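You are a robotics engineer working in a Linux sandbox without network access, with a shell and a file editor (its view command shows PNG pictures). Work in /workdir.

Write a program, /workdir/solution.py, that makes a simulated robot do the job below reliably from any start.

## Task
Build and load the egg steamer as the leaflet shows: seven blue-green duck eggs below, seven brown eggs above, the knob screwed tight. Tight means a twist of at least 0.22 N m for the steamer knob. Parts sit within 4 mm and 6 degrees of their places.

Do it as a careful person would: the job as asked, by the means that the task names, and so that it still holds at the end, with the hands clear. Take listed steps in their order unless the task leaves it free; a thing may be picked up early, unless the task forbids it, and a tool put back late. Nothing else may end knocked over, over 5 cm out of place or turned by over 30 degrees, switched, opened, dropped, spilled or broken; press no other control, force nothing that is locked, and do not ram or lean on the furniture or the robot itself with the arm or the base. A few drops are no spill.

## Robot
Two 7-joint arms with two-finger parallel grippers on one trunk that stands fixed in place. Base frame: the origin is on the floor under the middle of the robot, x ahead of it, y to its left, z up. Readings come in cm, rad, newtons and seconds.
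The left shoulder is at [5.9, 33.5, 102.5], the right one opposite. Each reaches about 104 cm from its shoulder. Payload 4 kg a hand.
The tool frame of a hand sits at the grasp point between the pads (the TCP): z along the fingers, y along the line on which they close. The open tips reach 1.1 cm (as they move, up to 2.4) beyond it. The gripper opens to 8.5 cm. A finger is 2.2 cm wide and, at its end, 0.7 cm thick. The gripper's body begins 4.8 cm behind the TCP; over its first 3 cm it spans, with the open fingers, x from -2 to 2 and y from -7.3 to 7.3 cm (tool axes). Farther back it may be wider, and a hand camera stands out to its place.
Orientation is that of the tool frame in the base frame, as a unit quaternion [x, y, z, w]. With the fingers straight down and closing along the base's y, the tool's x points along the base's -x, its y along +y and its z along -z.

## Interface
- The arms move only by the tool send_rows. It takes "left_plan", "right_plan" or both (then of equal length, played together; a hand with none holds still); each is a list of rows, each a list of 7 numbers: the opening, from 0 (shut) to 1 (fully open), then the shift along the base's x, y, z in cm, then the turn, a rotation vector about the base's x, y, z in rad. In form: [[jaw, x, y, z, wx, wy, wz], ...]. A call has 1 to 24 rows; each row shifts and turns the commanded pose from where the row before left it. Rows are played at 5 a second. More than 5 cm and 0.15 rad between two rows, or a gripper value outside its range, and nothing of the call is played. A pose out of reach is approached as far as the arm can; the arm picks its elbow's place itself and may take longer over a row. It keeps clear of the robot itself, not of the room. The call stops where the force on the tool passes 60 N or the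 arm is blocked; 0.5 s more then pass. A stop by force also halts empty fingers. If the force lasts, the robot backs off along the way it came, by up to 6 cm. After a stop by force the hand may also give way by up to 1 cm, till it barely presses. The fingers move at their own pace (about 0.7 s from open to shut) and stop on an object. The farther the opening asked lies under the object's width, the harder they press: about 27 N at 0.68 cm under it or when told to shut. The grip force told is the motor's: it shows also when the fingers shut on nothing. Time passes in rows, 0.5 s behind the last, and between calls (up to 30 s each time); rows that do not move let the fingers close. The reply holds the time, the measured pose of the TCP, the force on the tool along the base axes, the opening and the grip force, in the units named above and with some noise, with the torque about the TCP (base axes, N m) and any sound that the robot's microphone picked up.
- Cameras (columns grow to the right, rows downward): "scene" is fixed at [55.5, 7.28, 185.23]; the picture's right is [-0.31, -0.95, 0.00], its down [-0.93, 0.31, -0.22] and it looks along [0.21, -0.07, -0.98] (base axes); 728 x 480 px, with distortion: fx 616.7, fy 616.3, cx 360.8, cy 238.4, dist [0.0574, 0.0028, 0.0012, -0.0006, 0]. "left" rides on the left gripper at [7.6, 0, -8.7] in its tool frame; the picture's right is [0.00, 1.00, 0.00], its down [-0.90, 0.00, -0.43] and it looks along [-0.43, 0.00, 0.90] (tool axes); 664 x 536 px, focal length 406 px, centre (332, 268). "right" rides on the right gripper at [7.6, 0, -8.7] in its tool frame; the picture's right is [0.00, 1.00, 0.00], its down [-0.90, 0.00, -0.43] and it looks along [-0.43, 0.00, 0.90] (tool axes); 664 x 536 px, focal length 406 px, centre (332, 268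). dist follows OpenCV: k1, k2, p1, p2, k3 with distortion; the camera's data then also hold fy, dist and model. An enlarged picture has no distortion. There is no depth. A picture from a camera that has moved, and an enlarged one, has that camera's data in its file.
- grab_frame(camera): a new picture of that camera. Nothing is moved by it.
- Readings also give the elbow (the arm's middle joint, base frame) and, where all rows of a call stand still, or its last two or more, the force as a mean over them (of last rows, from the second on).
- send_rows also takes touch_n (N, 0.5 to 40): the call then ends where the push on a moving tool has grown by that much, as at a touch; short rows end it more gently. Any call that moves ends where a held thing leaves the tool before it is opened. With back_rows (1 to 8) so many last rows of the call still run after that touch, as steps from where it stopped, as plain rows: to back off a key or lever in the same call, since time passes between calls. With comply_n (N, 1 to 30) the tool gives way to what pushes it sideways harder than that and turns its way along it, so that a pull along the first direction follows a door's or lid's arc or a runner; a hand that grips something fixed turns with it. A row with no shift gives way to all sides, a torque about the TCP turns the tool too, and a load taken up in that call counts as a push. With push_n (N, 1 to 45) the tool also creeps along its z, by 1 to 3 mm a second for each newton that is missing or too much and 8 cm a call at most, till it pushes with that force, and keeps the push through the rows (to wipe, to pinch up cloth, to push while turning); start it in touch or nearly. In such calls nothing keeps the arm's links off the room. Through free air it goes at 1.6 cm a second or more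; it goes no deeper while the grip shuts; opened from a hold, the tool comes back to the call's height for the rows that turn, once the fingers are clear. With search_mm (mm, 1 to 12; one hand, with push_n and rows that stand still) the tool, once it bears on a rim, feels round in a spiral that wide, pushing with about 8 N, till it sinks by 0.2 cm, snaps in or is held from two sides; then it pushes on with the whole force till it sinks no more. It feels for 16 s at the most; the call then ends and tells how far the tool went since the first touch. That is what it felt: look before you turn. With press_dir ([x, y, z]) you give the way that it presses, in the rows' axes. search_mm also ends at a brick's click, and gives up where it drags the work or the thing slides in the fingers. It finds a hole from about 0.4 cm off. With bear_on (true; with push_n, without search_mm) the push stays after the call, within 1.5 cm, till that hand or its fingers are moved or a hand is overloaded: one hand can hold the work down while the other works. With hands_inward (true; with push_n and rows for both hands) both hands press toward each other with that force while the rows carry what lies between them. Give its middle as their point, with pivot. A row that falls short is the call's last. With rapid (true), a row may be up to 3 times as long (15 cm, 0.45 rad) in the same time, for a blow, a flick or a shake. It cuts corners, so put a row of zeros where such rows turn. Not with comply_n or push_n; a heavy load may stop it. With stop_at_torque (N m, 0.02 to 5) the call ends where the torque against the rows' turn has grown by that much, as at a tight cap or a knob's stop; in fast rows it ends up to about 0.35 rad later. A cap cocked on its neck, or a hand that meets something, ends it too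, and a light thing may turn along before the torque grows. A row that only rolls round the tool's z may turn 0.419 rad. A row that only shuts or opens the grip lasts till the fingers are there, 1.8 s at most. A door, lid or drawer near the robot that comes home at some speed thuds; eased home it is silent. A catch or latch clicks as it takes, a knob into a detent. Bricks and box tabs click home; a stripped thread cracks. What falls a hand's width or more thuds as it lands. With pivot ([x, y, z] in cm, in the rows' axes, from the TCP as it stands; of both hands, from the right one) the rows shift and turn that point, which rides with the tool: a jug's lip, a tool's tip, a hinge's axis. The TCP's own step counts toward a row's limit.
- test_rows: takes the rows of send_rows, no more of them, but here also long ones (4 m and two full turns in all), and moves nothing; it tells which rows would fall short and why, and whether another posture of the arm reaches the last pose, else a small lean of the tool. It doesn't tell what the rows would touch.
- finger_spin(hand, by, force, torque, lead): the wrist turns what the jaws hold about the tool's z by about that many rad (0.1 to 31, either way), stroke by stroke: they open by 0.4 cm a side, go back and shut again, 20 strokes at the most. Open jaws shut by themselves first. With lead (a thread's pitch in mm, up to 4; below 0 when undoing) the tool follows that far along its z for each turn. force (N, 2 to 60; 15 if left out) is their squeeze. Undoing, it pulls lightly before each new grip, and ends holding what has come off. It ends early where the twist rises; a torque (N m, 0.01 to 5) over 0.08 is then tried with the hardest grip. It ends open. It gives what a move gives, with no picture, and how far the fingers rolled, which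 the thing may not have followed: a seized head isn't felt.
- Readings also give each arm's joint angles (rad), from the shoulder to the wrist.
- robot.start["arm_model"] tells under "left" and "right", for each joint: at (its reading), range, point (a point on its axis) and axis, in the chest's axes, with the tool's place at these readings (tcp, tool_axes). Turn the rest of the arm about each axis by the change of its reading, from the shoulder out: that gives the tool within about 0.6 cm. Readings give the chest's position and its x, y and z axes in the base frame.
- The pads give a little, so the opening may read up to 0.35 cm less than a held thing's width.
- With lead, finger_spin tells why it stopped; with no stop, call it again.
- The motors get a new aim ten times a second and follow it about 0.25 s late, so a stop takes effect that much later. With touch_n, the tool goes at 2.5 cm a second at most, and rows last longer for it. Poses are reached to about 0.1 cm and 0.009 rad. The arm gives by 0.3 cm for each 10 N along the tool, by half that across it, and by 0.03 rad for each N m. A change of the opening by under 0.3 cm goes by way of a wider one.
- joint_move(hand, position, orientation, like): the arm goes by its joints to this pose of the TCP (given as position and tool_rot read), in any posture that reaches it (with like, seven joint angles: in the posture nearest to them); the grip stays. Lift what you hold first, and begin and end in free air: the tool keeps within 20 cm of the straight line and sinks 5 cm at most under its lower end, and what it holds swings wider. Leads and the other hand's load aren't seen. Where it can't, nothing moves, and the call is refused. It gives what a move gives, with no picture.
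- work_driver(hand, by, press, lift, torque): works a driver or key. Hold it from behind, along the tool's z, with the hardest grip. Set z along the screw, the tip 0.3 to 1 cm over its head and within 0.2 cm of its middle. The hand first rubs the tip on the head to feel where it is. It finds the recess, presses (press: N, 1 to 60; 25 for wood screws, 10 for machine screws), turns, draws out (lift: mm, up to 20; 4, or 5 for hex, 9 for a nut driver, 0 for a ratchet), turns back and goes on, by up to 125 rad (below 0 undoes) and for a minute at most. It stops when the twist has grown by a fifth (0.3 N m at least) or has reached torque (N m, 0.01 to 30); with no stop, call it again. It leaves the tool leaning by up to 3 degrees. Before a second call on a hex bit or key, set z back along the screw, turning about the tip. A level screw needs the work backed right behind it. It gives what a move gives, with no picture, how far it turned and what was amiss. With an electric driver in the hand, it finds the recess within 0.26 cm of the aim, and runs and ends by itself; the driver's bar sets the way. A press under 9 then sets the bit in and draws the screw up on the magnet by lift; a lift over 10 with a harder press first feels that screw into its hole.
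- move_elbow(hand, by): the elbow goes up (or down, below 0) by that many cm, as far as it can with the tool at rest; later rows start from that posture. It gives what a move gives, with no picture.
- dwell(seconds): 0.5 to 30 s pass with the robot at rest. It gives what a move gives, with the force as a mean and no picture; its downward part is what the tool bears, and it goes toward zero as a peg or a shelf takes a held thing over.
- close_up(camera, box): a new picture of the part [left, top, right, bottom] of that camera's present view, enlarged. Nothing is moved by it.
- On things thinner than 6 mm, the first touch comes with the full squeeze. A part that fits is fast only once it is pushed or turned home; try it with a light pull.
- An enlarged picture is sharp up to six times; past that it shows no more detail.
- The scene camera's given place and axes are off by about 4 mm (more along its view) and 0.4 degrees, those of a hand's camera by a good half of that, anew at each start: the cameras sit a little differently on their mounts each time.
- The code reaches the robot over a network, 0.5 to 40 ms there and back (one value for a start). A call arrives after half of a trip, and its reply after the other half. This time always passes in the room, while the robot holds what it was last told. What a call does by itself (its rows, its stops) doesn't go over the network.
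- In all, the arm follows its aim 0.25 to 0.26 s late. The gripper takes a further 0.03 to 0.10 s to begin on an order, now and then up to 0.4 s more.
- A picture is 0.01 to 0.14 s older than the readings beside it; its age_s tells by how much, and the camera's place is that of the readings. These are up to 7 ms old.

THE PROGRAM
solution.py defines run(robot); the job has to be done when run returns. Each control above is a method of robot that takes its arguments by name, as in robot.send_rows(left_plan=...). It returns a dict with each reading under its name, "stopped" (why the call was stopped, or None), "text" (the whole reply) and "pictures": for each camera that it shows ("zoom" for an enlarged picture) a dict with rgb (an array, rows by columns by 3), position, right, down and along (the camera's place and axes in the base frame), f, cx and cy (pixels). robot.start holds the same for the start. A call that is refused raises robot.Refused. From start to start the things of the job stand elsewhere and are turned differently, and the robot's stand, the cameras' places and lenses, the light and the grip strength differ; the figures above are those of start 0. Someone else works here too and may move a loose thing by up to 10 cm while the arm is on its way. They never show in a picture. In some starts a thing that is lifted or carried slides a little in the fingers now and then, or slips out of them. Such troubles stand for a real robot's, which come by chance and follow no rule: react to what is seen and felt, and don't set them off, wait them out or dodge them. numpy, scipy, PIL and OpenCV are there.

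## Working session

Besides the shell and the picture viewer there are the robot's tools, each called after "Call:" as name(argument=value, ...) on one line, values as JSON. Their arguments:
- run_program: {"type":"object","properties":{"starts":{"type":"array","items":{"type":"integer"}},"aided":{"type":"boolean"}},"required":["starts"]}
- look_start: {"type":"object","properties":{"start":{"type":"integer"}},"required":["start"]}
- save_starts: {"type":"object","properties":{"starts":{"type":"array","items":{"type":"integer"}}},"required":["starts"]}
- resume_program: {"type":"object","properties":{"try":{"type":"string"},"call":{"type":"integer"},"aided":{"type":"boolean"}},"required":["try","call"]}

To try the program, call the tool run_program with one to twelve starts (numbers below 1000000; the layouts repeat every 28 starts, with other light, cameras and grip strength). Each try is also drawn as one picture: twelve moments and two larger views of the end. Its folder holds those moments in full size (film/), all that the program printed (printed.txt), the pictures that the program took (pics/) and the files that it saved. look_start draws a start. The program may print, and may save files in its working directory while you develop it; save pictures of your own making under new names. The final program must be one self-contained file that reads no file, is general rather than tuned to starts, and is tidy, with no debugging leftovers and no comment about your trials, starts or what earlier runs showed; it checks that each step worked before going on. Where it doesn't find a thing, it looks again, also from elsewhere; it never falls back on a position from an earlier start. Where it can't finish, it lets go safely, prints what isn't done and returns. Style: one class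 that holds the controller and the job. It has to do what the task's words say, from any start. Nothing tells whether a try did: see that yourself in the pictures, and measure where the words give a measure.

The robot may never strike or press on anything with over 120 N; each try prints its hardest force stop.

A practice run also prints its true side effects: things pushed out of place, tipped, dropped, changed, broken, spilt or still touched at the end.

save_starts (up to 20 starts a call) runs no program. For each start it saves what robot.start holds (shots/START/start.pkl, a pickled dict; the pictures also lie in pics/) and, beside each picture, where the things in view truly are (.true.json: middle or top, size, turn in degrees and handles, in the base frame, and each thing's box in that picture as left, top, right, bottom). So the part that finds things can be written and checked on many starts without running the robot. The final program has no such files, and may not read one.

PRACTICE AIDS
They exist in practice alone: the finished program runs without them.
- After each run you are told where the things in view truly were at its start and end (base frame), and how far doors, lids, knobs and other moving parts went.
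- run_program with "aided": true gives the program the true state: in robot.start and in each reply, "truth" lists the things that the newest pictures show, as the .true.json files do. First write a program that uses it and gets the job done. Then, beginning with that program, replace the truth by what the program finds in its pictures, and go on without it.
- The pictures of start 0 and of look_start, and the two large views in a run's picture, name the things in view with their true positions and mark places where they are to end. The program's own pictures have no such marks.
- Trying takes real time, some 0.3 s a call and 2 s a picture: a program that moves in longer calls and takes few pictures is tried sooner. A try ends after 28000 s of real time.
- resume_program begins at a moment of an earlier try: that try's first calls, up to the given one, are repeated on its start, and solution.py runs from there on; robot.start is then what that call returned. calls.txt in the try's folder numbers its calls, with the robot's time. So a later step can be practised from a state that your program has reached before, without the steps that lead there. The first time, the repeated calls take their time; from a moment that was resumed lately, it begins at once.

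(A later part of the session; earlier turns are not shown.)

View /workdir/tmp/m1.png

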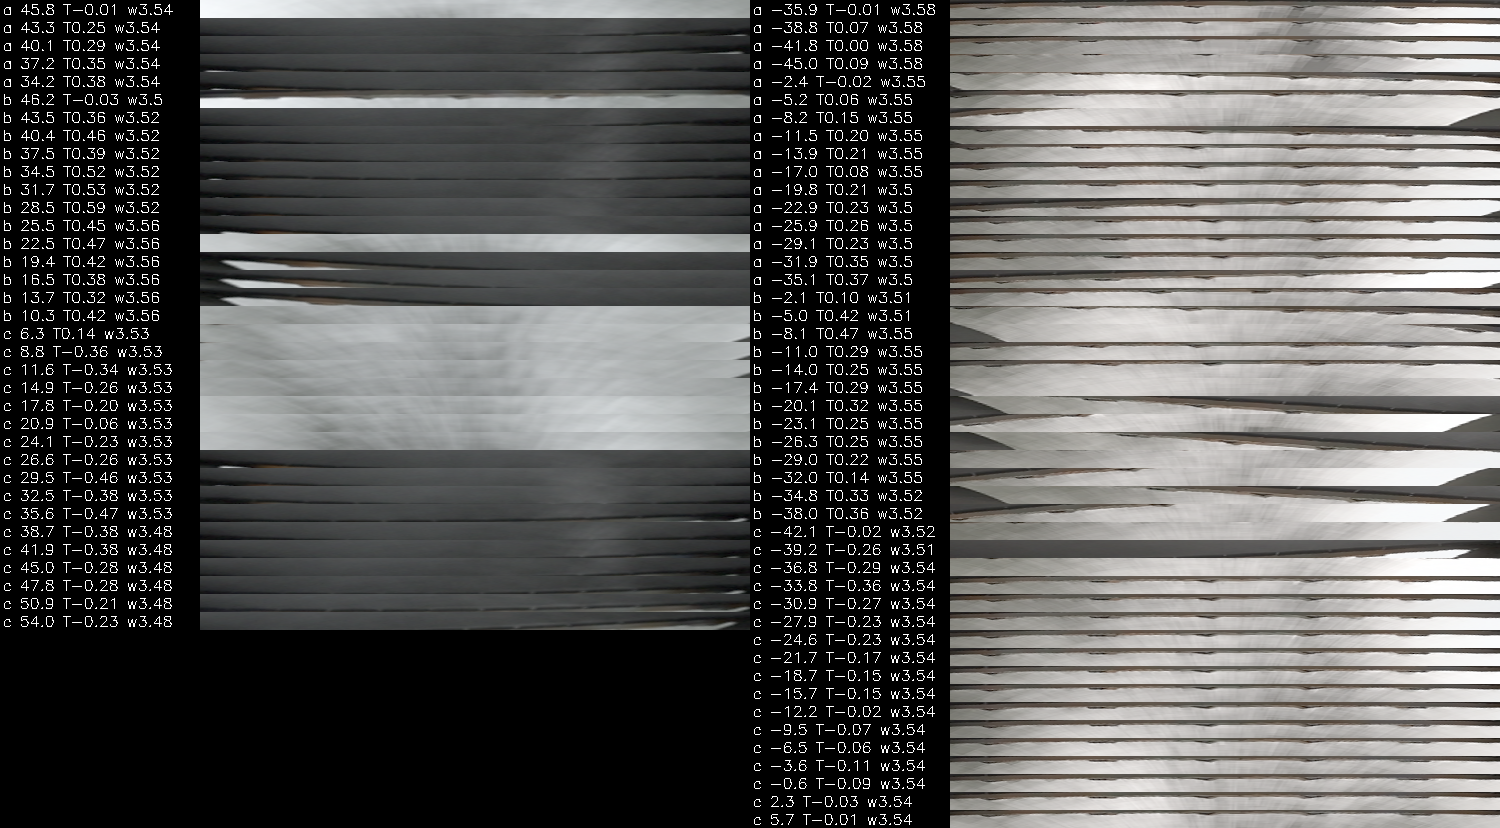

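```bash
cd /workdir && ./mk && wc -l src/*.py solution.py && cat src/f_job.py
```

```text
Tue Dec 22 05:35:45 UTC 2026
   367 src/a_geometry.py
   271 src/b_vision.py
   149 src/c_survey.py
   179 src/d_motion.py
   201 src/e_looking.py
   365 src/f_job.py
   111 src/z_dev.py
  1643 solution.py
  3286 total
    # ------------------------------------------------------------ handling

    def grasps(self, thing, hands, tilts, depths, margin=.05):
        """Ways to grip a thing with its axis at one of these tilts to the fingers."""
        options = []
        spares = (.9,) if thing.kind in EGG_IN_TRAY else (1.6, .9)
        for hand, tilt, depth, spare in product(hands, tilts, depths, spares):
            if is_lying(thing):
                hold = gripped(thing, tilt, min(depth, thing.radius - .15))
                ends = [thing, flipped(thing)] if thing.kind in TUBES else [thing]
                ways = [(end, -UP) for end in ends]
            else:
                hold = gripped(thing, tilt, depth)
                natural = bearing(thing.middle - self.shoulder[hand])
                ways = [(thing, heading(natural + offset)) for offset in range(-72, 73, 12)]
            for seen_as, forward in ways:
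                pose = holding_pose(hold, thing.middle, forward, seen_as.frame[:, 2])
                poses = [backed(pose, back) for back in (0, 1.5, 3.5, HOVER)] + [raised(pose, 4)]
                jaw = grip_width(thing) + spare
                cost = (self.rating(hand, poses, jaw, thing, margin) + .3 * tilts.index(tilt)
                        - 1.5 * depth - .5 * spare + .2 * self.is_parked(hand))
                options.append(SimpleNamespace(
                    cost=cost, hand=hand, jaw=jaw, pose=backed(pose, HOVER), thing=thing,
                    seen_as=seen_as, hold=hold, forward=forward))
        return options

    def approach(self, pose, thing):
        """Slides the open fingers round a thing."""
        self.move(backed(pose, HOVER - 1.5), pose, step=.5, touch_n=4)
        if np.linalg.norm(self.pose(self.hand)[0] - pose[0]) > .4:
            raise RuntimeError(f'the fingers met something on their way to the {thing.kind}')

    def pick(self, options):
        """Takes up a thing by the best of these grasps, after a last look at it."""
        grasp = self.go_to_best(options)
        view = self.look(balls_of(grasp.thing))
        thing = self.find(grasp.seen_as, view, 1.2, (0, -4, 4), least=.4 if is_lying(grasp.thing) else .5)
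        pose = holding_pose(grasp.hold, thing.middle, grasp.forward, thing.frame[:, 2])
        self.approach(pose, thing)
        self.grip(grip_width(thing) - GRIPS[thing.kind][2])
        self.loose = [other for other in self.loose if other is not grasp.thing]
        self.held, self.source = in_tool(thing, self.pose(self.hand)), pose
        self.held.middle[1] = 0
        self.check_hold()
        self.move(raised(pose, 3), step=1.5)

    def in_hand(self):
        return in_room(self.held, self.pose(self.hand))

    def review_hold(self, view):
        """Takes from a view how the held thing really sits in the fingers."""
        thing = self.in_hand()
        found = locate(thing, self.past_others(view, thing), .5, freedom=IN_HAND)
        if found.score > .55:
            self.held = in_tool(found, self.pose(self.hand))

    def lower(self, height, step, **guard):
        """Lowers the held thing's bottom to that height; tells whether it touched before."""
        pose = self.aim[self.hand]
        drop = bottom(in_room(self.held, pose)) - height
        return drop > 0 and self.move(raised(pose, -drop), step=step, **guard)

    def draw_back(self, jaw):
        self.grip(jaw)
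        pose = self.aim[self.hand]
        self.move(backed(pose, 3), raised(backed(pose, HOVER), 1.5), step=2.5)

    def let_go(self, spare):
        """Opens the fingers by spare, draws back and returns the thing as it was left."""
        thing, self.held = self.in_hand(), None
        self.draw_back(grip_width(thing) + spare)
        return thing

    def put_down(self, places):
        """Sets the held thing down at the best of the places: pairs of a cost and a tool pose."""
        jaw = grip_width(self.held) + .9
        pose = self.go_to_best([
            SimpleNamespace(cost=cost + self.rating(self.hand, [pose], jaw, margin=-.1),
                            hand=self.hand, pose=raised(pose, 3))
            for cost, pose in sorted(places, key=lambda place: place[0])[:60]]).pose
        self.move(raised(pose, -2.5), raised(pose, -3.1), step=.3, touch_n=3)
        self.loose.append(self.let_go(.9))

    def free_places(self):
        """Places on the open table for the held thing, from which it is easy to take again."""
        thing, shoulder, places = in_room(self.held, self.source), self.shoulder[self.hand], []
        height = TABLE_HEIGHT + (thing.radius if is_lying(thing) else thing.height / 2)
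        spots, room = map_at(height)[::10, ::10].reshape(-1, 3), self.room[::10, ::10].flatten()
        for other in self.things():
            room = np.minimum(room, gaps(np.c_[spots, np.zeros(len(spots))], other))
        holds = self.held, gripped(thing, GRIPS[thing.kind][0][0], 1)
        for (spot, space), offset in product(zip(spots[room > 3.5], room[room > 3.5]),
                                             (0, -40, 40, -80, 80)):
            way = heading(bearing(spot - shoulder) + offset)
            poses = [holding_pose(hold, spot, *((-UP, way) if is_lying(thing) else (way, UP)))
                     for hold in holds]
            effort = max(strain(shoulder, pose) for pose in poses)
            if effort < .8:
                cost = 2 * effort + apart(spot, thing.middle) / 30 - min(space, 7) / 2
                places.append((cost, poses[0]))
        return places

    # ------------------------------------------------------------ the job

    def lift_off_rod(self):
        rise = top(self.stack[1]) + 2 - bottom(self.in_hand())
        self.move(raised(self.aim[self.hand], max(rise, 0)), step=1)

    def start_on_rod(self, seat, depth, turns):
        """Gets the held part's bore over the rod's tip and that deep onto it."""
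        rod, jaw = self.stack[1], grip_width(self.held)
        for _ in range(3):
            tip = along(rod, rod.height / 2 + self.held.height / 2)
            options = []
            for offset in turns:
                forward = heading(bearing(tip - self.shoulder[self.hand]) + offset)
                pose = holding_pose(self.held, tip, forward)
                way = [raised(pose, z) for z in np.linspace(1.2, seat - top(rod), 8)]
                beside = pose[0] + 1.2 * UP - (self.held.radius + 6) * forward, pose[1]
                options.append(SimpleNamespace(
                    cost=self.rating(self.hand, way, jaw + 1.4, rod) + abs(offset - turns[0]) / 60,
                    hand=self.hand, pose=beside, forward=forward))
            forward = self.go_to_best(options).forward
            self.review_hold(self.look(balls_of(self.in_hand())))
            view = self.look(balls_of(rod)[-6:])
            self.shift_steamer(self.find(rod, view, 1.3, least=.4).middle - rod.middle)
            pose = holding_pose(self.held, along(rod, rod.height / 2 + self.held.height / 2), forward)
            self.move(raised(pose, 1.1), raised(pose, .6), step=2.5)
            for _ in range(2):
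                if self.lower(top(rod) - depth - 1.2, .3, touch_n=2.5):
                    self.call('send_rows', **self.plan([self.aim[self.hand]] * 3), push_n=4,
                              search_mm=3, press_dir=[0, 0, -1])
                    self.aim[self.hand] = self.pose(self.hand)
                if bottom(self.in_hand()) < top(rod) - depth:
                    return
            self.lift_off_rod()
        raise RuntimeError(f'the {self.held.kind} does not go onto the rod')

    def seat_height(self):
        return TABLE_HEIGHT + FOOT_FLOOR + sum(part.height for part in self.stack[2:])

    def take_part(self, kind):
        """Picks a part up ready for the rod; one that is hemmed in goes to a free spot first."""
        part = max((thing for thing in self.loose if thing.kind == kind),
                   key=lambda thing: thing.middle[1])
        options = self.grasps(part, SIDES, *GRIPS[kind][:2], margin=.35)
        if min(option.cost for option in options) == np.inf:
            tilts = (90, 75, 60) if is_lying(part) else (30, 15, 0, 52, 68)
            self.pick(self.grasps(part, SIDES, tilts, (1.1, .7)))
            self.put_down(self.free_places())
            options = self.grasps(self.loose[-1], SIDES, *GRIPS[kind][:2])
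        self.pick(options)

    def thread(self, kind):
        """Slides a spacer, plate or sleeve down the rod onto what is there."""
        seat = self.seat_height()
        self.take_part(kind)
        self.start_on_rod(seat, 2, (0, -15, 15, -30, 30))
        for _ in range(5):
            if not self.lower(seat + .45, .8, touch_n=7, comply_n=1.2):
                break
        for _ in range(3):
            self.lower(seat - .6, .15, touch_n=3.5)
            if bottom(self.in_hand()) < seat + .25:
                break
        if abs(bottom(self.in_hand()) - seat) > .45:
            raise RuntimeError(f'the {kind} does not reach its seat')
        part = self.let_go(1.4)
        middle = *self.stack[1].middle[:2], seat + part.height / 2
        self.stack.append(make_thing(kind, middle, spin(bearing(part.frame[:, 0]))))

    def review_plate(self, plate, view, least=.5):
        found = self.find(plate, view, .8, range(-24, 25, 3), ROCKING, least)
        self.shift_steamer(found.middle - plate.middle)
        plate.frame = found.frame

    def load_egg(self, kind):
        """Stands an egg in the near hole of the top plate and turns the next hole near with it."""
        plate, lower_plate = self.top_disc(), self.stack[3]
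        eggs = [thing for thing in self.loose if thing.kind == kind]
        if not plate.eggs:
            plate.loader = 'left' if eggs[0].middle[1] > plate.middle[1] else 'right'
        hand, last = plate.loader, len(plate.eggs) == 6
        if last and plate is not lower_plate:
            near = min(eggs_of(lower_plate), key=lambda egg: apart(egg.middle, self.shoulder[hand]))
            self.face(near, 26, (78, 70), [hand])
            self.review_plate(lower_plate, self.look(balls_of(lower_plate)), .3)
        tilts, depths, _ = GRIPS[kind]
        self.pick([grasp for egg in eggs
                   for grasp in self.grasps(egg, [hand], tilts, depths[-1:] if last else depths)])

        home = bearing(plate.middle - self.shoulder[hand]) - 10 * SIDES[hand]

        def inward(index):
            return bearing(plate.middle - hole(plate, index))

        def seated(offset):
            egg = egg_in(plate, index, kind)
            return holding_pose(self.held, egg.middle, heading(inward(index) + offset),
                                egg.frame[:, 2])

        index = min(set(range(7)) - set(plate.eggs), key=lambda k: abs(wrap(inward(k) - home)))
        options = []
        for offset in range(-25, 26, 5):
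            pose = seated(offset)
            cost = self.rating(hand, [pose, backed(pose, 2), raised(pose, 3)], grip_width(self.held) + .5)
            options.append(SimpleNamespace(
                cost=cost + abs(offset + 15 * SIDES[hand]) / 100, hand=hand, offset=offset,
                pose=(pose[0] + 6.5 * UP - 5 * heading(inward(index)), pose[1])))
        offset = self.go_to_best(options).offset
        view = self.look()
        self.review_plate(plate, view)
        self.review_hold(view)
        pose = seated(offset)
        self.move(raised(pose, 5.5), raised(pose, 3), step=2.5)
        if self.move(raised(pose, .45), step=.5, touch_n=4):
            raise RuntimeError(f'the {kind} does not go into its hole')
        if not last:
            angle = wrap(home - inward(index)) + SIDES[hand] * HOLE_ANGLE
        else:
            angle = wrap(bearing(lower_plate.frame[:, 0]) - bearing(plate.frame[:, 0]), HOLE_ANGLE)
        if abs(angle) > 1:
            angles = [*np.linspace(0, angle + HOLE_PLAY * np.sign(angle), 9)[1:], angle]
            if self.move(*[swung(raised(pose, .45), plate.middle, a) for a in angles],
                         step=2, touch_n=7):
                angle = wrap(bearing(plate.middle - self.in_hand().middle) - inward(index))
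            plate.frame = spin(angle) @ plate.frame
        self.lower(bottom(egg_in(plate, index, kind)) - .05, .15, touch_n=3)
        plate.eggs[index] = kind
        self.let_go(.5)
        egg = egg_in(plate, index, kind)
        self.find(egg, self.look(balls_of(egg)), .4, freedom=IN_HAND)

    def start_knob(self):
        """Sets the knob on the rod and gives it a first twist to catch the thread."""
        self.take_part('knob')
        self.start_on_rod(self.seat_height(), .38, (35, 20, 0))
        middle = self.in_hand().middle
        self.stack.append(make_thing('knob', middle))
        pose, self.held = self.aim[self.hand], None
        angle = bearing(middle - self.shoulder[self.hand]) - 35 - tool_angles(pose[1])[0]
        self.move(*[swung(pose, middle, a) for a in np.linspace(0, angle, 9)[1:]], step=2,
                  stop_at_torque=RUNNING_TORQUE)
        self.draw_back(grip_width(self.stack[-1]) + 1.4)

    def tighten_knob(self):
        """Runs the knob down stroke by stroke, and tightens it with a slow, firm one."""
        knob, width = self.stack[-1], grip_width(self.stack[-1])
        seated = self.seat_height() - knob.height / 2
        hold = gripped(knob, 50, 1.9)
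        hold.middle += .5 * hold.frame[:, 2]

        def pose_at(hand, angle):
            return holding_pose(hold, knob.middle,
                                heading(bearing(knob.middle - self.shoulder[hand]) + angle))

        def angle_now():
            return (tool_angles(self.aim[hand][1])[0]
                    - bearing(knob.middle - self.shoulder[hand]))

        def turn_to(angle, **options):
            return self.move(*[pose_at(hand, a) for a in np.linspace(angle_now(), angle, 13)[1:]],
                             **options)

        def regrip(angle, jaw):
            self.grip(width + .9)
            turn_to(angle)
            self.grip(jaw)
            if abs(self.state[hand + '_gripper_width'] - width) > .35:
                raise RuntimeError('the knob is not properly in the fingers')

        def cinch():
            """Turns on by small steps in the hardest grip; tells whether the knob is tight."""
            regrip(20, 0)
            twists = []
            while angle_now() > -25 and max(twists, default=0) < TIGHT_TORQUE + .1:
                turn_to(angle_now() - 3)
                twists.append(self.resistance(knob))
            return max(twists) > TIGHT_TORQUE + .03

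        hand = self.go_to_best([
            SimpleNamespace(cost=self.rating(hand, [pose_at(hand, 20)], width + .9, knob),
                            hand=hand, jaw=width + 1.4, pose=backed(pose_at(hand, 0), HOVER))
            for hand in SIDES]).hand
        found = self.find(knob, self.look(balls_of(knob)), 1.3)
        self.shift_steamer(found.middle - knob.middle)
        self.approach(pose_at(hand, 0), knob)
        reach = max([20] + [angle for angle in range(25, 56, 5)
                            if strain(self.shoulder[hand], pose_at(hand, angle)) < .8])
        for _ in range(3200 // (2 * reach)):
            regrip(reach, width - .55)
            firm = turn_to(-reach, stop_at_torque=RUNNING_TORQUE)
            drop = THREAD_PITCH * (reach - angle_now()) / 360
            knob.middle[2] = max(knob.middle[2] - drop, seated)
            if (firm and knob.middle[2] < seated + .4 or knob.middle[2] == seated) and cinch():
                self.tight = True
                return self.draw_back(width + 1.4)
        raise RuntimeError('the knob does not get tight')

    def resistance(self, knob):
        """The steady torque about its axis with which the knob resists being turned further."""
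        lever, torques = (self.pose(self.hand)[0] - knob.middle) / 100, []
        for _ in range(2):
            self.call('dwell', seconds=.6)
            torques.append(self.state[self.hand + '_wrist_torque'][2]
                           + np.cross(lever, self.state[self.hand + '_wrist_force'])[2])
        return np.mean(torques)

    def make_safe(self):
        """After a step has failed: sets down what is still held and lifts the hand clear."""
        hand = self.hand
        self.aim[hand] = self.pose(hand)
        if self.held and self.state[hand + '_gripper_width'] > grip_width(self.held) - .35:
            if apart(self.in_hand().middle, self.stack[1].middle) < 1.5:
                self.lift_off_rod()
            elif apart(self.aim[hand][0], self.source[0]) > 1:
                self.move(raised(self.aim[hand], 4), step=1.5)
            self.put_down([(-9, self.source)] + self.free_places() * (self.held.radius < 2))
        self.held = None
        self.grip(self.state[hand + '_gripper_width'] + .8)
        self.move(backed(self.aim[hand], 4), step=1.5)

    def to_do(self):
        return STEPS[sum(1 + len(part.eggs) for part in self.stack[2:]) + self.tight:]

    def do_step(self):
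        if self.held:
            self.make_safe()
        if not self.calibrated:
            self.survey(['plate'])
            self.calibrate()
            self.calibrated = True
        if not self.surveyed:
            self.survey(GRIPS)
            self.surveyed = True
        kind = self.to_do()[0]
        if kind in EGG_IN_TRAY:
            return self.load_egg(kind)
        self.park(self.hand)
        if kind == 'knob':
            self.start_knob()
        elif kind == 'tightening':
            self.tighten_knob()
        else:
            self.thread(kind)

    def do_job(self):
        setbacks = []
        while self.to_do() and setbacks.count(len(self.to_do())) < 4:
            try:
                self.do_step()
            except (RuntimeError, self.robot.Refused) as trouble:
                print(f'Setback: {trouble}.')
                setbacks.append(len(self.to_do()))
                self.surveyed = False
                with suppress(RuntimeError, self.robot.Refused):
                    self.make_safe()
        for hand in (self.hand, *SIDES):
            with suppress(RuntimeError, self.robot.Refused):
                self.park(hand)
        print('Not done: ' + ', '.join(self.to_do()) if self.to_do() else 'The steamer is built.')


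def run(robot):
    EggSteamer(robot).do_job()
```

```bash
cd /workdir && cat src/d_motion.py && cat src/z_dev.py
```

```text
class EggSteamer:
    """Controls both arms and does the job. A step that fails raises RuntimeError."""

    def __init__(self, robot):
        self.robot = robot
        self.state = dict(robot.start)
        self.aim = {hand: self.pose(hand) for hand in SIDES}
        self.jaw = dict.fromkeys(SIDES, OPEN)
        self.shoulder = {hand: np.add(robot.start['chest position'],
                                      robot.start['arm_model'][hand]['point'][1]) for hand in SIDES}
        self.cameras = {hand: carried(make_view(robot.start['pictures'][hand]),
                                      (-position @ rotation, rotation.T))
                        for hand, (position, rotation) in self.aim.items()}
        self.mounts = {hand: np.zeros(6) for hand in SIDES}
        self.wound = dict.fromkeys(SIDES, 0.)
        self.stack, self.loose, self.room = [], [], np.zeros(MAP.shape[:2])
        self.bounds = dict.fromkeys(SIDES, PARKED['left'][1] + 15)
        self.calibrated = self.surveyed = self.tight = False
        self.hand, self.held, self.source = 'left', None, None

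    # ------------------------------------------------------------ moving

    def call(self, control, **arguments):
        self.state.update(getattr(self.robot, control)(**arguments))

    def pose(self, hand):
        return (np.array(self.state[hand + '_position']),
                Rotation.from_quat(self.state[hand + '_tool_rot']).as_matrix())

    def plan(self, poses):
        """The rows that take the working hand through the poses, as a control's argument."""
        legs = zip([self.aim[self.hand], *poses], poses)
        return {self.hand + '_plan': [
            np.r_[self.jaw[self.hand] / OPEN, b[0] - a[0], turn_between(a[1], b[1])].tolist()
            for a, b in legs]}

    def move(self, *path, step=4., **guard):
        """Moves the working hand along a path; tells whether a guard stopped it on the way."""
        poses = paced([self.aim[self.hand], *path], step)
        for first in range(0, len(poses), 24):
            part = poses[first:first + 24]
            self.call('send_rows', **self.plan(part), **guard)
            reached = self.pose(self.hand)
            astray = (np.linalg.norm(reached[0] - part[-1][0]) > 1
                      or np.linalg.norm(turn_between(reached[1], part[-1][1])) > .1)
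            gave_way = self.state['stopped'] or astray or 'comply_n' in guard
            self.aim[self.hand] = reached if gave_way else part[-1]
            self.check_hold()
            if self.state['stopped'] and guard:
                return True
            if self.state['stopped'] or astray:
                raise RuntimeError(f'the {self.hand} hand did not get where it was sent')
        return False

    def grip(self, width):
        self.jaw[self.hand] = np.clip(width, 0, OPEN)
        self.call('send_rows', **self.plan([self.aim[self.hand]]))

    def check_hold(self):
        if self.held and abs(self.state[self.hand + '_gripper_width'] + .1
                             - grip_width(self.held)) > .3:
            raise RuntimeError(f'the {self.held.kind} is not properly in the fingers')

    def things(self):
        return self.loose + self.stack + [egg for part in self.stack for egg in eggs_of(part)]

    def clearance(self, poses, balls, without=None):
        """For each pose and each ball that rides on the tool, the gap to the nearest thing."""
        balls = at_poses(balls, poses)
        gap = np.min([balls[:, 2] - TABLE_HEIGHT + .2, self.bounds['left'] - balls[:, 1],
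                      self.bounds['right'] + balls[:, 1]], axis=0) - balls[:, 3]
        for thing in self.things():
            if thing is not without:
                gap = np.minimum(gap, gaps(balls, thing))
        return gap.reshape(len(poses), -1)

    def rating(self, hand, poses, jaw, without=None, margin=.05):
        """The cost of working through these poses; infinite if they are too tight or too far."""
        effort = max(strain(self.shoulder[hand], pose) for pose in poses)
        if effort > 1:
            return np.inf
        gap = self.clearance(poses, hand_balls(jaw), without)
        crowding = np.exp(-gap.min(0).clip(0) / .3).sum() + 4 * np.exp(-gap.min() / .15)
        return effort + crowding if gap.min() > margin else np.inf

    def routes(self, goal):
        """Clear ways for the working hand to a pose, the best first."""
        start, balls, rated = self.aim[self.hand], hand_balls(self.jaw[self.hand]), []
        if self.held:
            balls = np.vstack([balls, balls_of(self.held)])
        least = min(self.clearance([start, goal], balls).min() - .1, .8)
        for lift, pull in product((0, 3, 6, 10, 15, 21), (0, 7, 14)):
            path = arch(start, goal, lift, pull, self.wound[self.hand])
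            gap = self.clearance(path, balls).min(1)
            effort = max(strain(self.shoulder[self.hand], pose) for pose in path)
            if gap.min() > least:
                tight = np.sum(np.maximum(2.5 - gap, 0) ** 2)
                rated.append((tight + 8 * max(effort - .6, 0) + (lift + pull) / 5, path))
        return [path for _, path in sorted(rated, key=lambda pair: pair[0])]

    def elbow_run(self, path):
        """How many poses of a path can be passed before the elbow swings too far out or down."""
        hand, chest = self.hand, np.array(self.state['chest position'])
        elbows = chest + list(elbow_track(self.robot.start['arm_model'][hand],
                                          self.state[hand + '_joint angles'],
                                          [(position - chest, frame) for position, frame in path]))
        excess = np.maximum(SIDES[hand] * elbows[:, 1] + ELBOW_RADIUS - self.bounds[hand],
                            TABLE_HEIGHT + 26 - elbows[:, 2])
        return np.append(excess > max(excess[0] + .5, 0), True).argmax()

    def follow(self, path):
        """Moves along a path, and raises the elbow where needed; tells whether it got through."""
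        while path:
            if self.elbow_run(path) < len(path):
                self.call('move_elbow', hand=self.hand, by=25)
            count = self.elbow_run(path)
            if count < min(3, len(path)):
                return False
            self.move(*path[:count])
            path = path[count:]
        return True

    def travel(self, goal):
        """Brings the working hand to a pose past all things; tells whether there was a way."""
        for path in self.routes(goal)[:3]:
            if 'short' not in self.robot.test_rows(**self.plan(path[1::2]))['text']:
                if not self.follow(path):
                    return False
                self.wound[self.hand] = tool_angles(goal[1])[0]
                position, rotation = self.pose(self.hand)
                self.aim[self.hand] = ((position + goal[0]) / 2,
                                       turn(turn_between(goal[1], rotation) / 2) @ goal[1])
                return True
        return False

    def is_parked(self, hand):
        return np.linalg.norm(self.pose(hand)[0] - PARKED[hand]) < 1

    def twist_of(self, hand):
        """How far an arm's posture is from the easy one (rad)."""
        return np.abs(np.subtract(self.state[hand + '_joint angles'], EASY_JOINTS)).max()

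    def untwist(self, pose):
        """Brings the working hand to a pose by its joints; tells whether the arm found a way."""
        try:
            self.call('joint_move', hand=self.hand, position=pose[0].tolist(), like=EASY_JOINTS,
                      orientation=Rotation.from_matrix(pose[1]).as_quat().tolist())
        except self.robot.Refused:
            return False
        self.aim[self.hand], self.wound[self.hand] = self.pose(self.hand), 0.
        return True

    def park(self, hand):
        """Takes a hand out of the way, into an easy posture."""
        self.hand, goal = hand, (PARKED[hand], tool_frame(0, 0))
        x, _, z = self.aim[hand][0]
        if not self.is_parked(hand) and (x > 50 or z < 100) and not self.travel(goal):
            self.move(raised(self.aim[hand], max(104 - z, 0)))
        if (self.twist_of(hand) > 1 or not self.is_parked(hand)) and not self.untwist(goal):
            straight = PARKED[hand] + [14, 0, 8], tool_frame(10 * SIDES[hand], 55)
            self.travel(straight)
            self.untwist(straight)
            if not (self.travel(goal) or self.untwist(goal)):
                raise RuntimeError(f'the {hand} hand cannot be parked')

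    def go_to_best(self, options):
        """Travels to the cheapest option that can be reached, if need be from a fresh posture."""
        options = sorted((option for option in options if option.cost < np.inf),
                         key=lambda option: option.cost)
        for afresh, option in product((False, True), options[:8]):
            for hand in SIDES:
                twisted = not self.held and self.twist_of(hand) > 1.9
                if (afresh or twisted or hand != option.hand) and not self.is_parked(hand):
                    self.park(hand)
            self.hand = option.hand
            self.jaw[self.hand] = getattr(option, 'jaw', self.jaw[self.hand])
            if self.travel(option.pose):
                return option
        raise RuntimeError('no pose for this step can be reached')


# ======== development only ========
import pickle, time, os
np.set_printoptions(precision=2, suppress=True, linewidth=200)
_log = None
def log(*a):
    global _log
    _log = _log or open('log.txt', 'w')
    print(*a, file=_log, flush=True)
def wrapm(name, after=None, before=None):
    f = getattr(EggSteamer, name)
    def g(self, *a, **k):
        if before: before(self, *a, **k)
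        r = f(self, *a, **k)
        if after: after(self, r, *a, **k)
        return r
    setattr(EggSteamer, name, g)
def lean(t): return round(float(np.degrees(np.arccos(min(1, abs(t.frame[2, 2]))))), 1)
def _call(self, r, control, **k):
    self.n = getattr(self, 'n', 0) + 1
    s, h = self.state, self.hand
    if control == 'dwell' and k['seconds'] == .5:
        d = np.linalg.norm(self.pose(h)[0] - self._p[0]), np.degrees(np.linalg.norm(turn_between(self.pose(h)[1], self._p[1])))
        if d[0] > .03 or d[1] > .08: log(f'  settled {d[0]:.2f} cm {d[1]:.2f} deg')
        return
    if control in ('close_up', 'grab_frame'): log(f"  t={s['t']} {control} {k.get('camera')}"); return
    extra = {a: b for a, b in k.items() if not a.endswith('_plan') and a not in ('position', 'orientation', 'like')}
    n = len(k.get(h + '_plan', []))
    notes = [(l[:40] if 'touch_n' in k else l[:400]) for l in s['text'].split('\n') if not l.startswith(('t:', 'left_', 'right_', 'chest', 'truth', 'left joints', 'right joints'))]
    log(f"  t={s['t']} {control[:5]} {h[0]} n={n} {np.array(s[h+'_position'])} {tool_angles(self.pose(h)[1]).round()} F{s[h+'_wrist_force']} T{s[h+'_wrist_torque']} w{s[h+'_gripper_width']} g{s[h+'_grip_force']} q{np.round(s[h+'_joint angles'],1)} e{np.round(s[h+'_elbow'])}", extra or '', notes or '')
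wrapm('call', _call, lambda self, *a, **k: setattr(self, '_p', self.pose(self.hand)))
def _look(self, view, balls=None):
    self.nv = getattr(self, 'nv', 0) + 1
    if SAVE_VIEWS:
        pickle.dump(dict(view=changed(view, rgb=view.rgb.astype('u1'), shade=None, fields={}), loose=self.loose, stack=self.stack, held=self.held, pose=self.pose(self.hand), balls=balls, t=self.state['t']), open(f'v{self.nv:03d}.pkl', 'wb'))
    log(f'  view {self.nv}')
wrapm('look', _look)
def show_truth(self, names=('',)):
    for t in self.state.get('truth') or []:
        if any(n in t['name'] for n in names): log('    T', t['name'], t['centre'], 'yaw', t['yaw'], 'tilt', t['tilt'])
_locate = locate
def locate(*a, **k):
    global LAST
    LAST = _locate(*a, **k); return LAST
def _find(self, found, thing, view, span, *a, **k):
    log(f'    find {thing.kind} score {found.score:.2f} at {found.middle} d {found.middle - thing.middle} turn {np.degrees(turn_between(thing.frame, found.frame))}')
wrapm('find', _find)
def _survey(self, r, kinds):
    log('survey', self.bounds, self.mounts)
    for t in self.stack + self.loose: log(f'    S {t.kind} {t.middle} yaw {bearing(t.frame[:, 2 if is_lying(t) else 0]):.0f} lean {lean(t)} score {t.score:.2f}')
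wrapm('survey', _survey)
_readings = readings_of
def readings_of(view, point, kinds):
    r = _readings(view, point, kinds)
    log('    speck', point, [(p.kind, lean(p), round(float(p.middle[2]), 1), round(float(p.score), 2)) for p in sorted(r, key=lambda p: -p.score)[:4]])
    return r
_tri = triangulated
def triangulated(part, views):
    r = _tri(part, views); log(f'      tri {part.kind} {lean(part)} {part.score:.2f} -> {r.middle} lean {lean(r)} score {r.score:.2f}'); return r
wrapm('read_part', lambda self, r, s: log('    read', s.middle, [(p.kind, p.middle, lean(p), round(float(p.score), 2)) for p in r]))
wrapm('resistance', lambda self, r, k: log(f'    resist {r:.3f}'))
wrapm('travel', lambda self, r, goal: r or log('    NO WAY', self.hand, goal[0], tool_angles(goal[1])))
SAVE_VIEWS = True
def _review(self, r, view):
    log(f'    hold {self.held.kind} {self._h0.middle} score {LAST.score:.2f} -> d {self.held.middle - self._h0.middle} turn {np.degrees(turn_between(self._h0.frame, self.held.frame))}')
wrapm('review_hold', _review, lambda self, view: setattr(self, '_h0', self.held))
def _best(self, o, options):
    if hasattr(o, 'hold'): log(f"    grasp {o.thing.kind} {o.hand} cost {o.cost:.2f} jaw {o.jaw:.1f} hold {o.hold.middle} tilt {np.degrees(np.arccos(-o.hold.frame[2,2])):.0f} of {sum(p.cost < np.inf for p in options)}")
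    if hasattr(o, 'offset'): log(f"    offset {o.offset} cost {o.cost:.2f}")
wrapm('go_to_best', _best)
def _step(self, *a):
    k = len(STEPS) - len(self.to_do())
    log(f"STEP {self.to_do()[0]} {k} t={self.state['t']} wall={time.time() - T0:.0f} call={self.robot.count}")
    light = lambda v: changed(v, rgb=None, shade=None, fields={})
    d = dict(vars(self), robot=self.robot.count, state={a: b for a, b in self.state.items() if a not in ('pictures', 'truth')}, cameras={n: light(v) for n, v in self.cameras.items()})
    pickle.dump(d, open(f'state_{k}_{self.robot.count}.pkl', 'wb'))
    self._kind = self.to_do()[0]
    if k >= STOP_AT_STEP: raise SystemExit
class Counting:
    def __init__(self, robot, count=0): self._r, self.count, self.start, self.Refused = robot, count, robot.start, robot.Refused
    def __getattr__(self, name):
        def f(**k):
            self.count += 1
            return getattr(self._r, name)(**k)
        return f
RESUME = None
STOP_AT_STEP = 99
def run(robot):
    if RESUME:
        import base64, zlib
        job = EggSteamer.__new__(EggSteamer); vars(job).update(pickle.loads(zlib.decompress(base64.b64decode(RESUME))))
        job.robot = Counting(robot, job.robot); job.state.update(robot.start)
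    else: job = EggSteamer(Counting(robot))
    show_truth(job)
    try: job.do_job()
    except SystemExit: print('stopped for development')
    log('END')
    if 'truth' in robot.start:
        job.call('grab_frame', camera='scene'); show_truth(job)
def _after(self, r, *a):
    if 'truth' in self.robot.start and self.to_do()[:1] != (self._kind,):
        self.call('grab_frame', camera='scene'); show_truth(self)
for _n in ('thread', 'load_egg', 'start_knob', 'tighten_knob'): wrapm(_n, _after, _step)
def _safe(self):
    import traceback, sys
    log('TROUBLE', traceback.format_exc().strip().split('\n')[-1], 'last fit', LAST.kind, LAST.middle, round(float(LAST.score), 2), [f.name for f in traceback.extract_tb(sys.exc_info()[2]) if f.name != 'g'])
    if STOP_AT_TROUBLE: raise SystemExit
wrapm('make_safe', None, _safe)
T0 = time.time()
STOP_AT_TROUBLE = False
```

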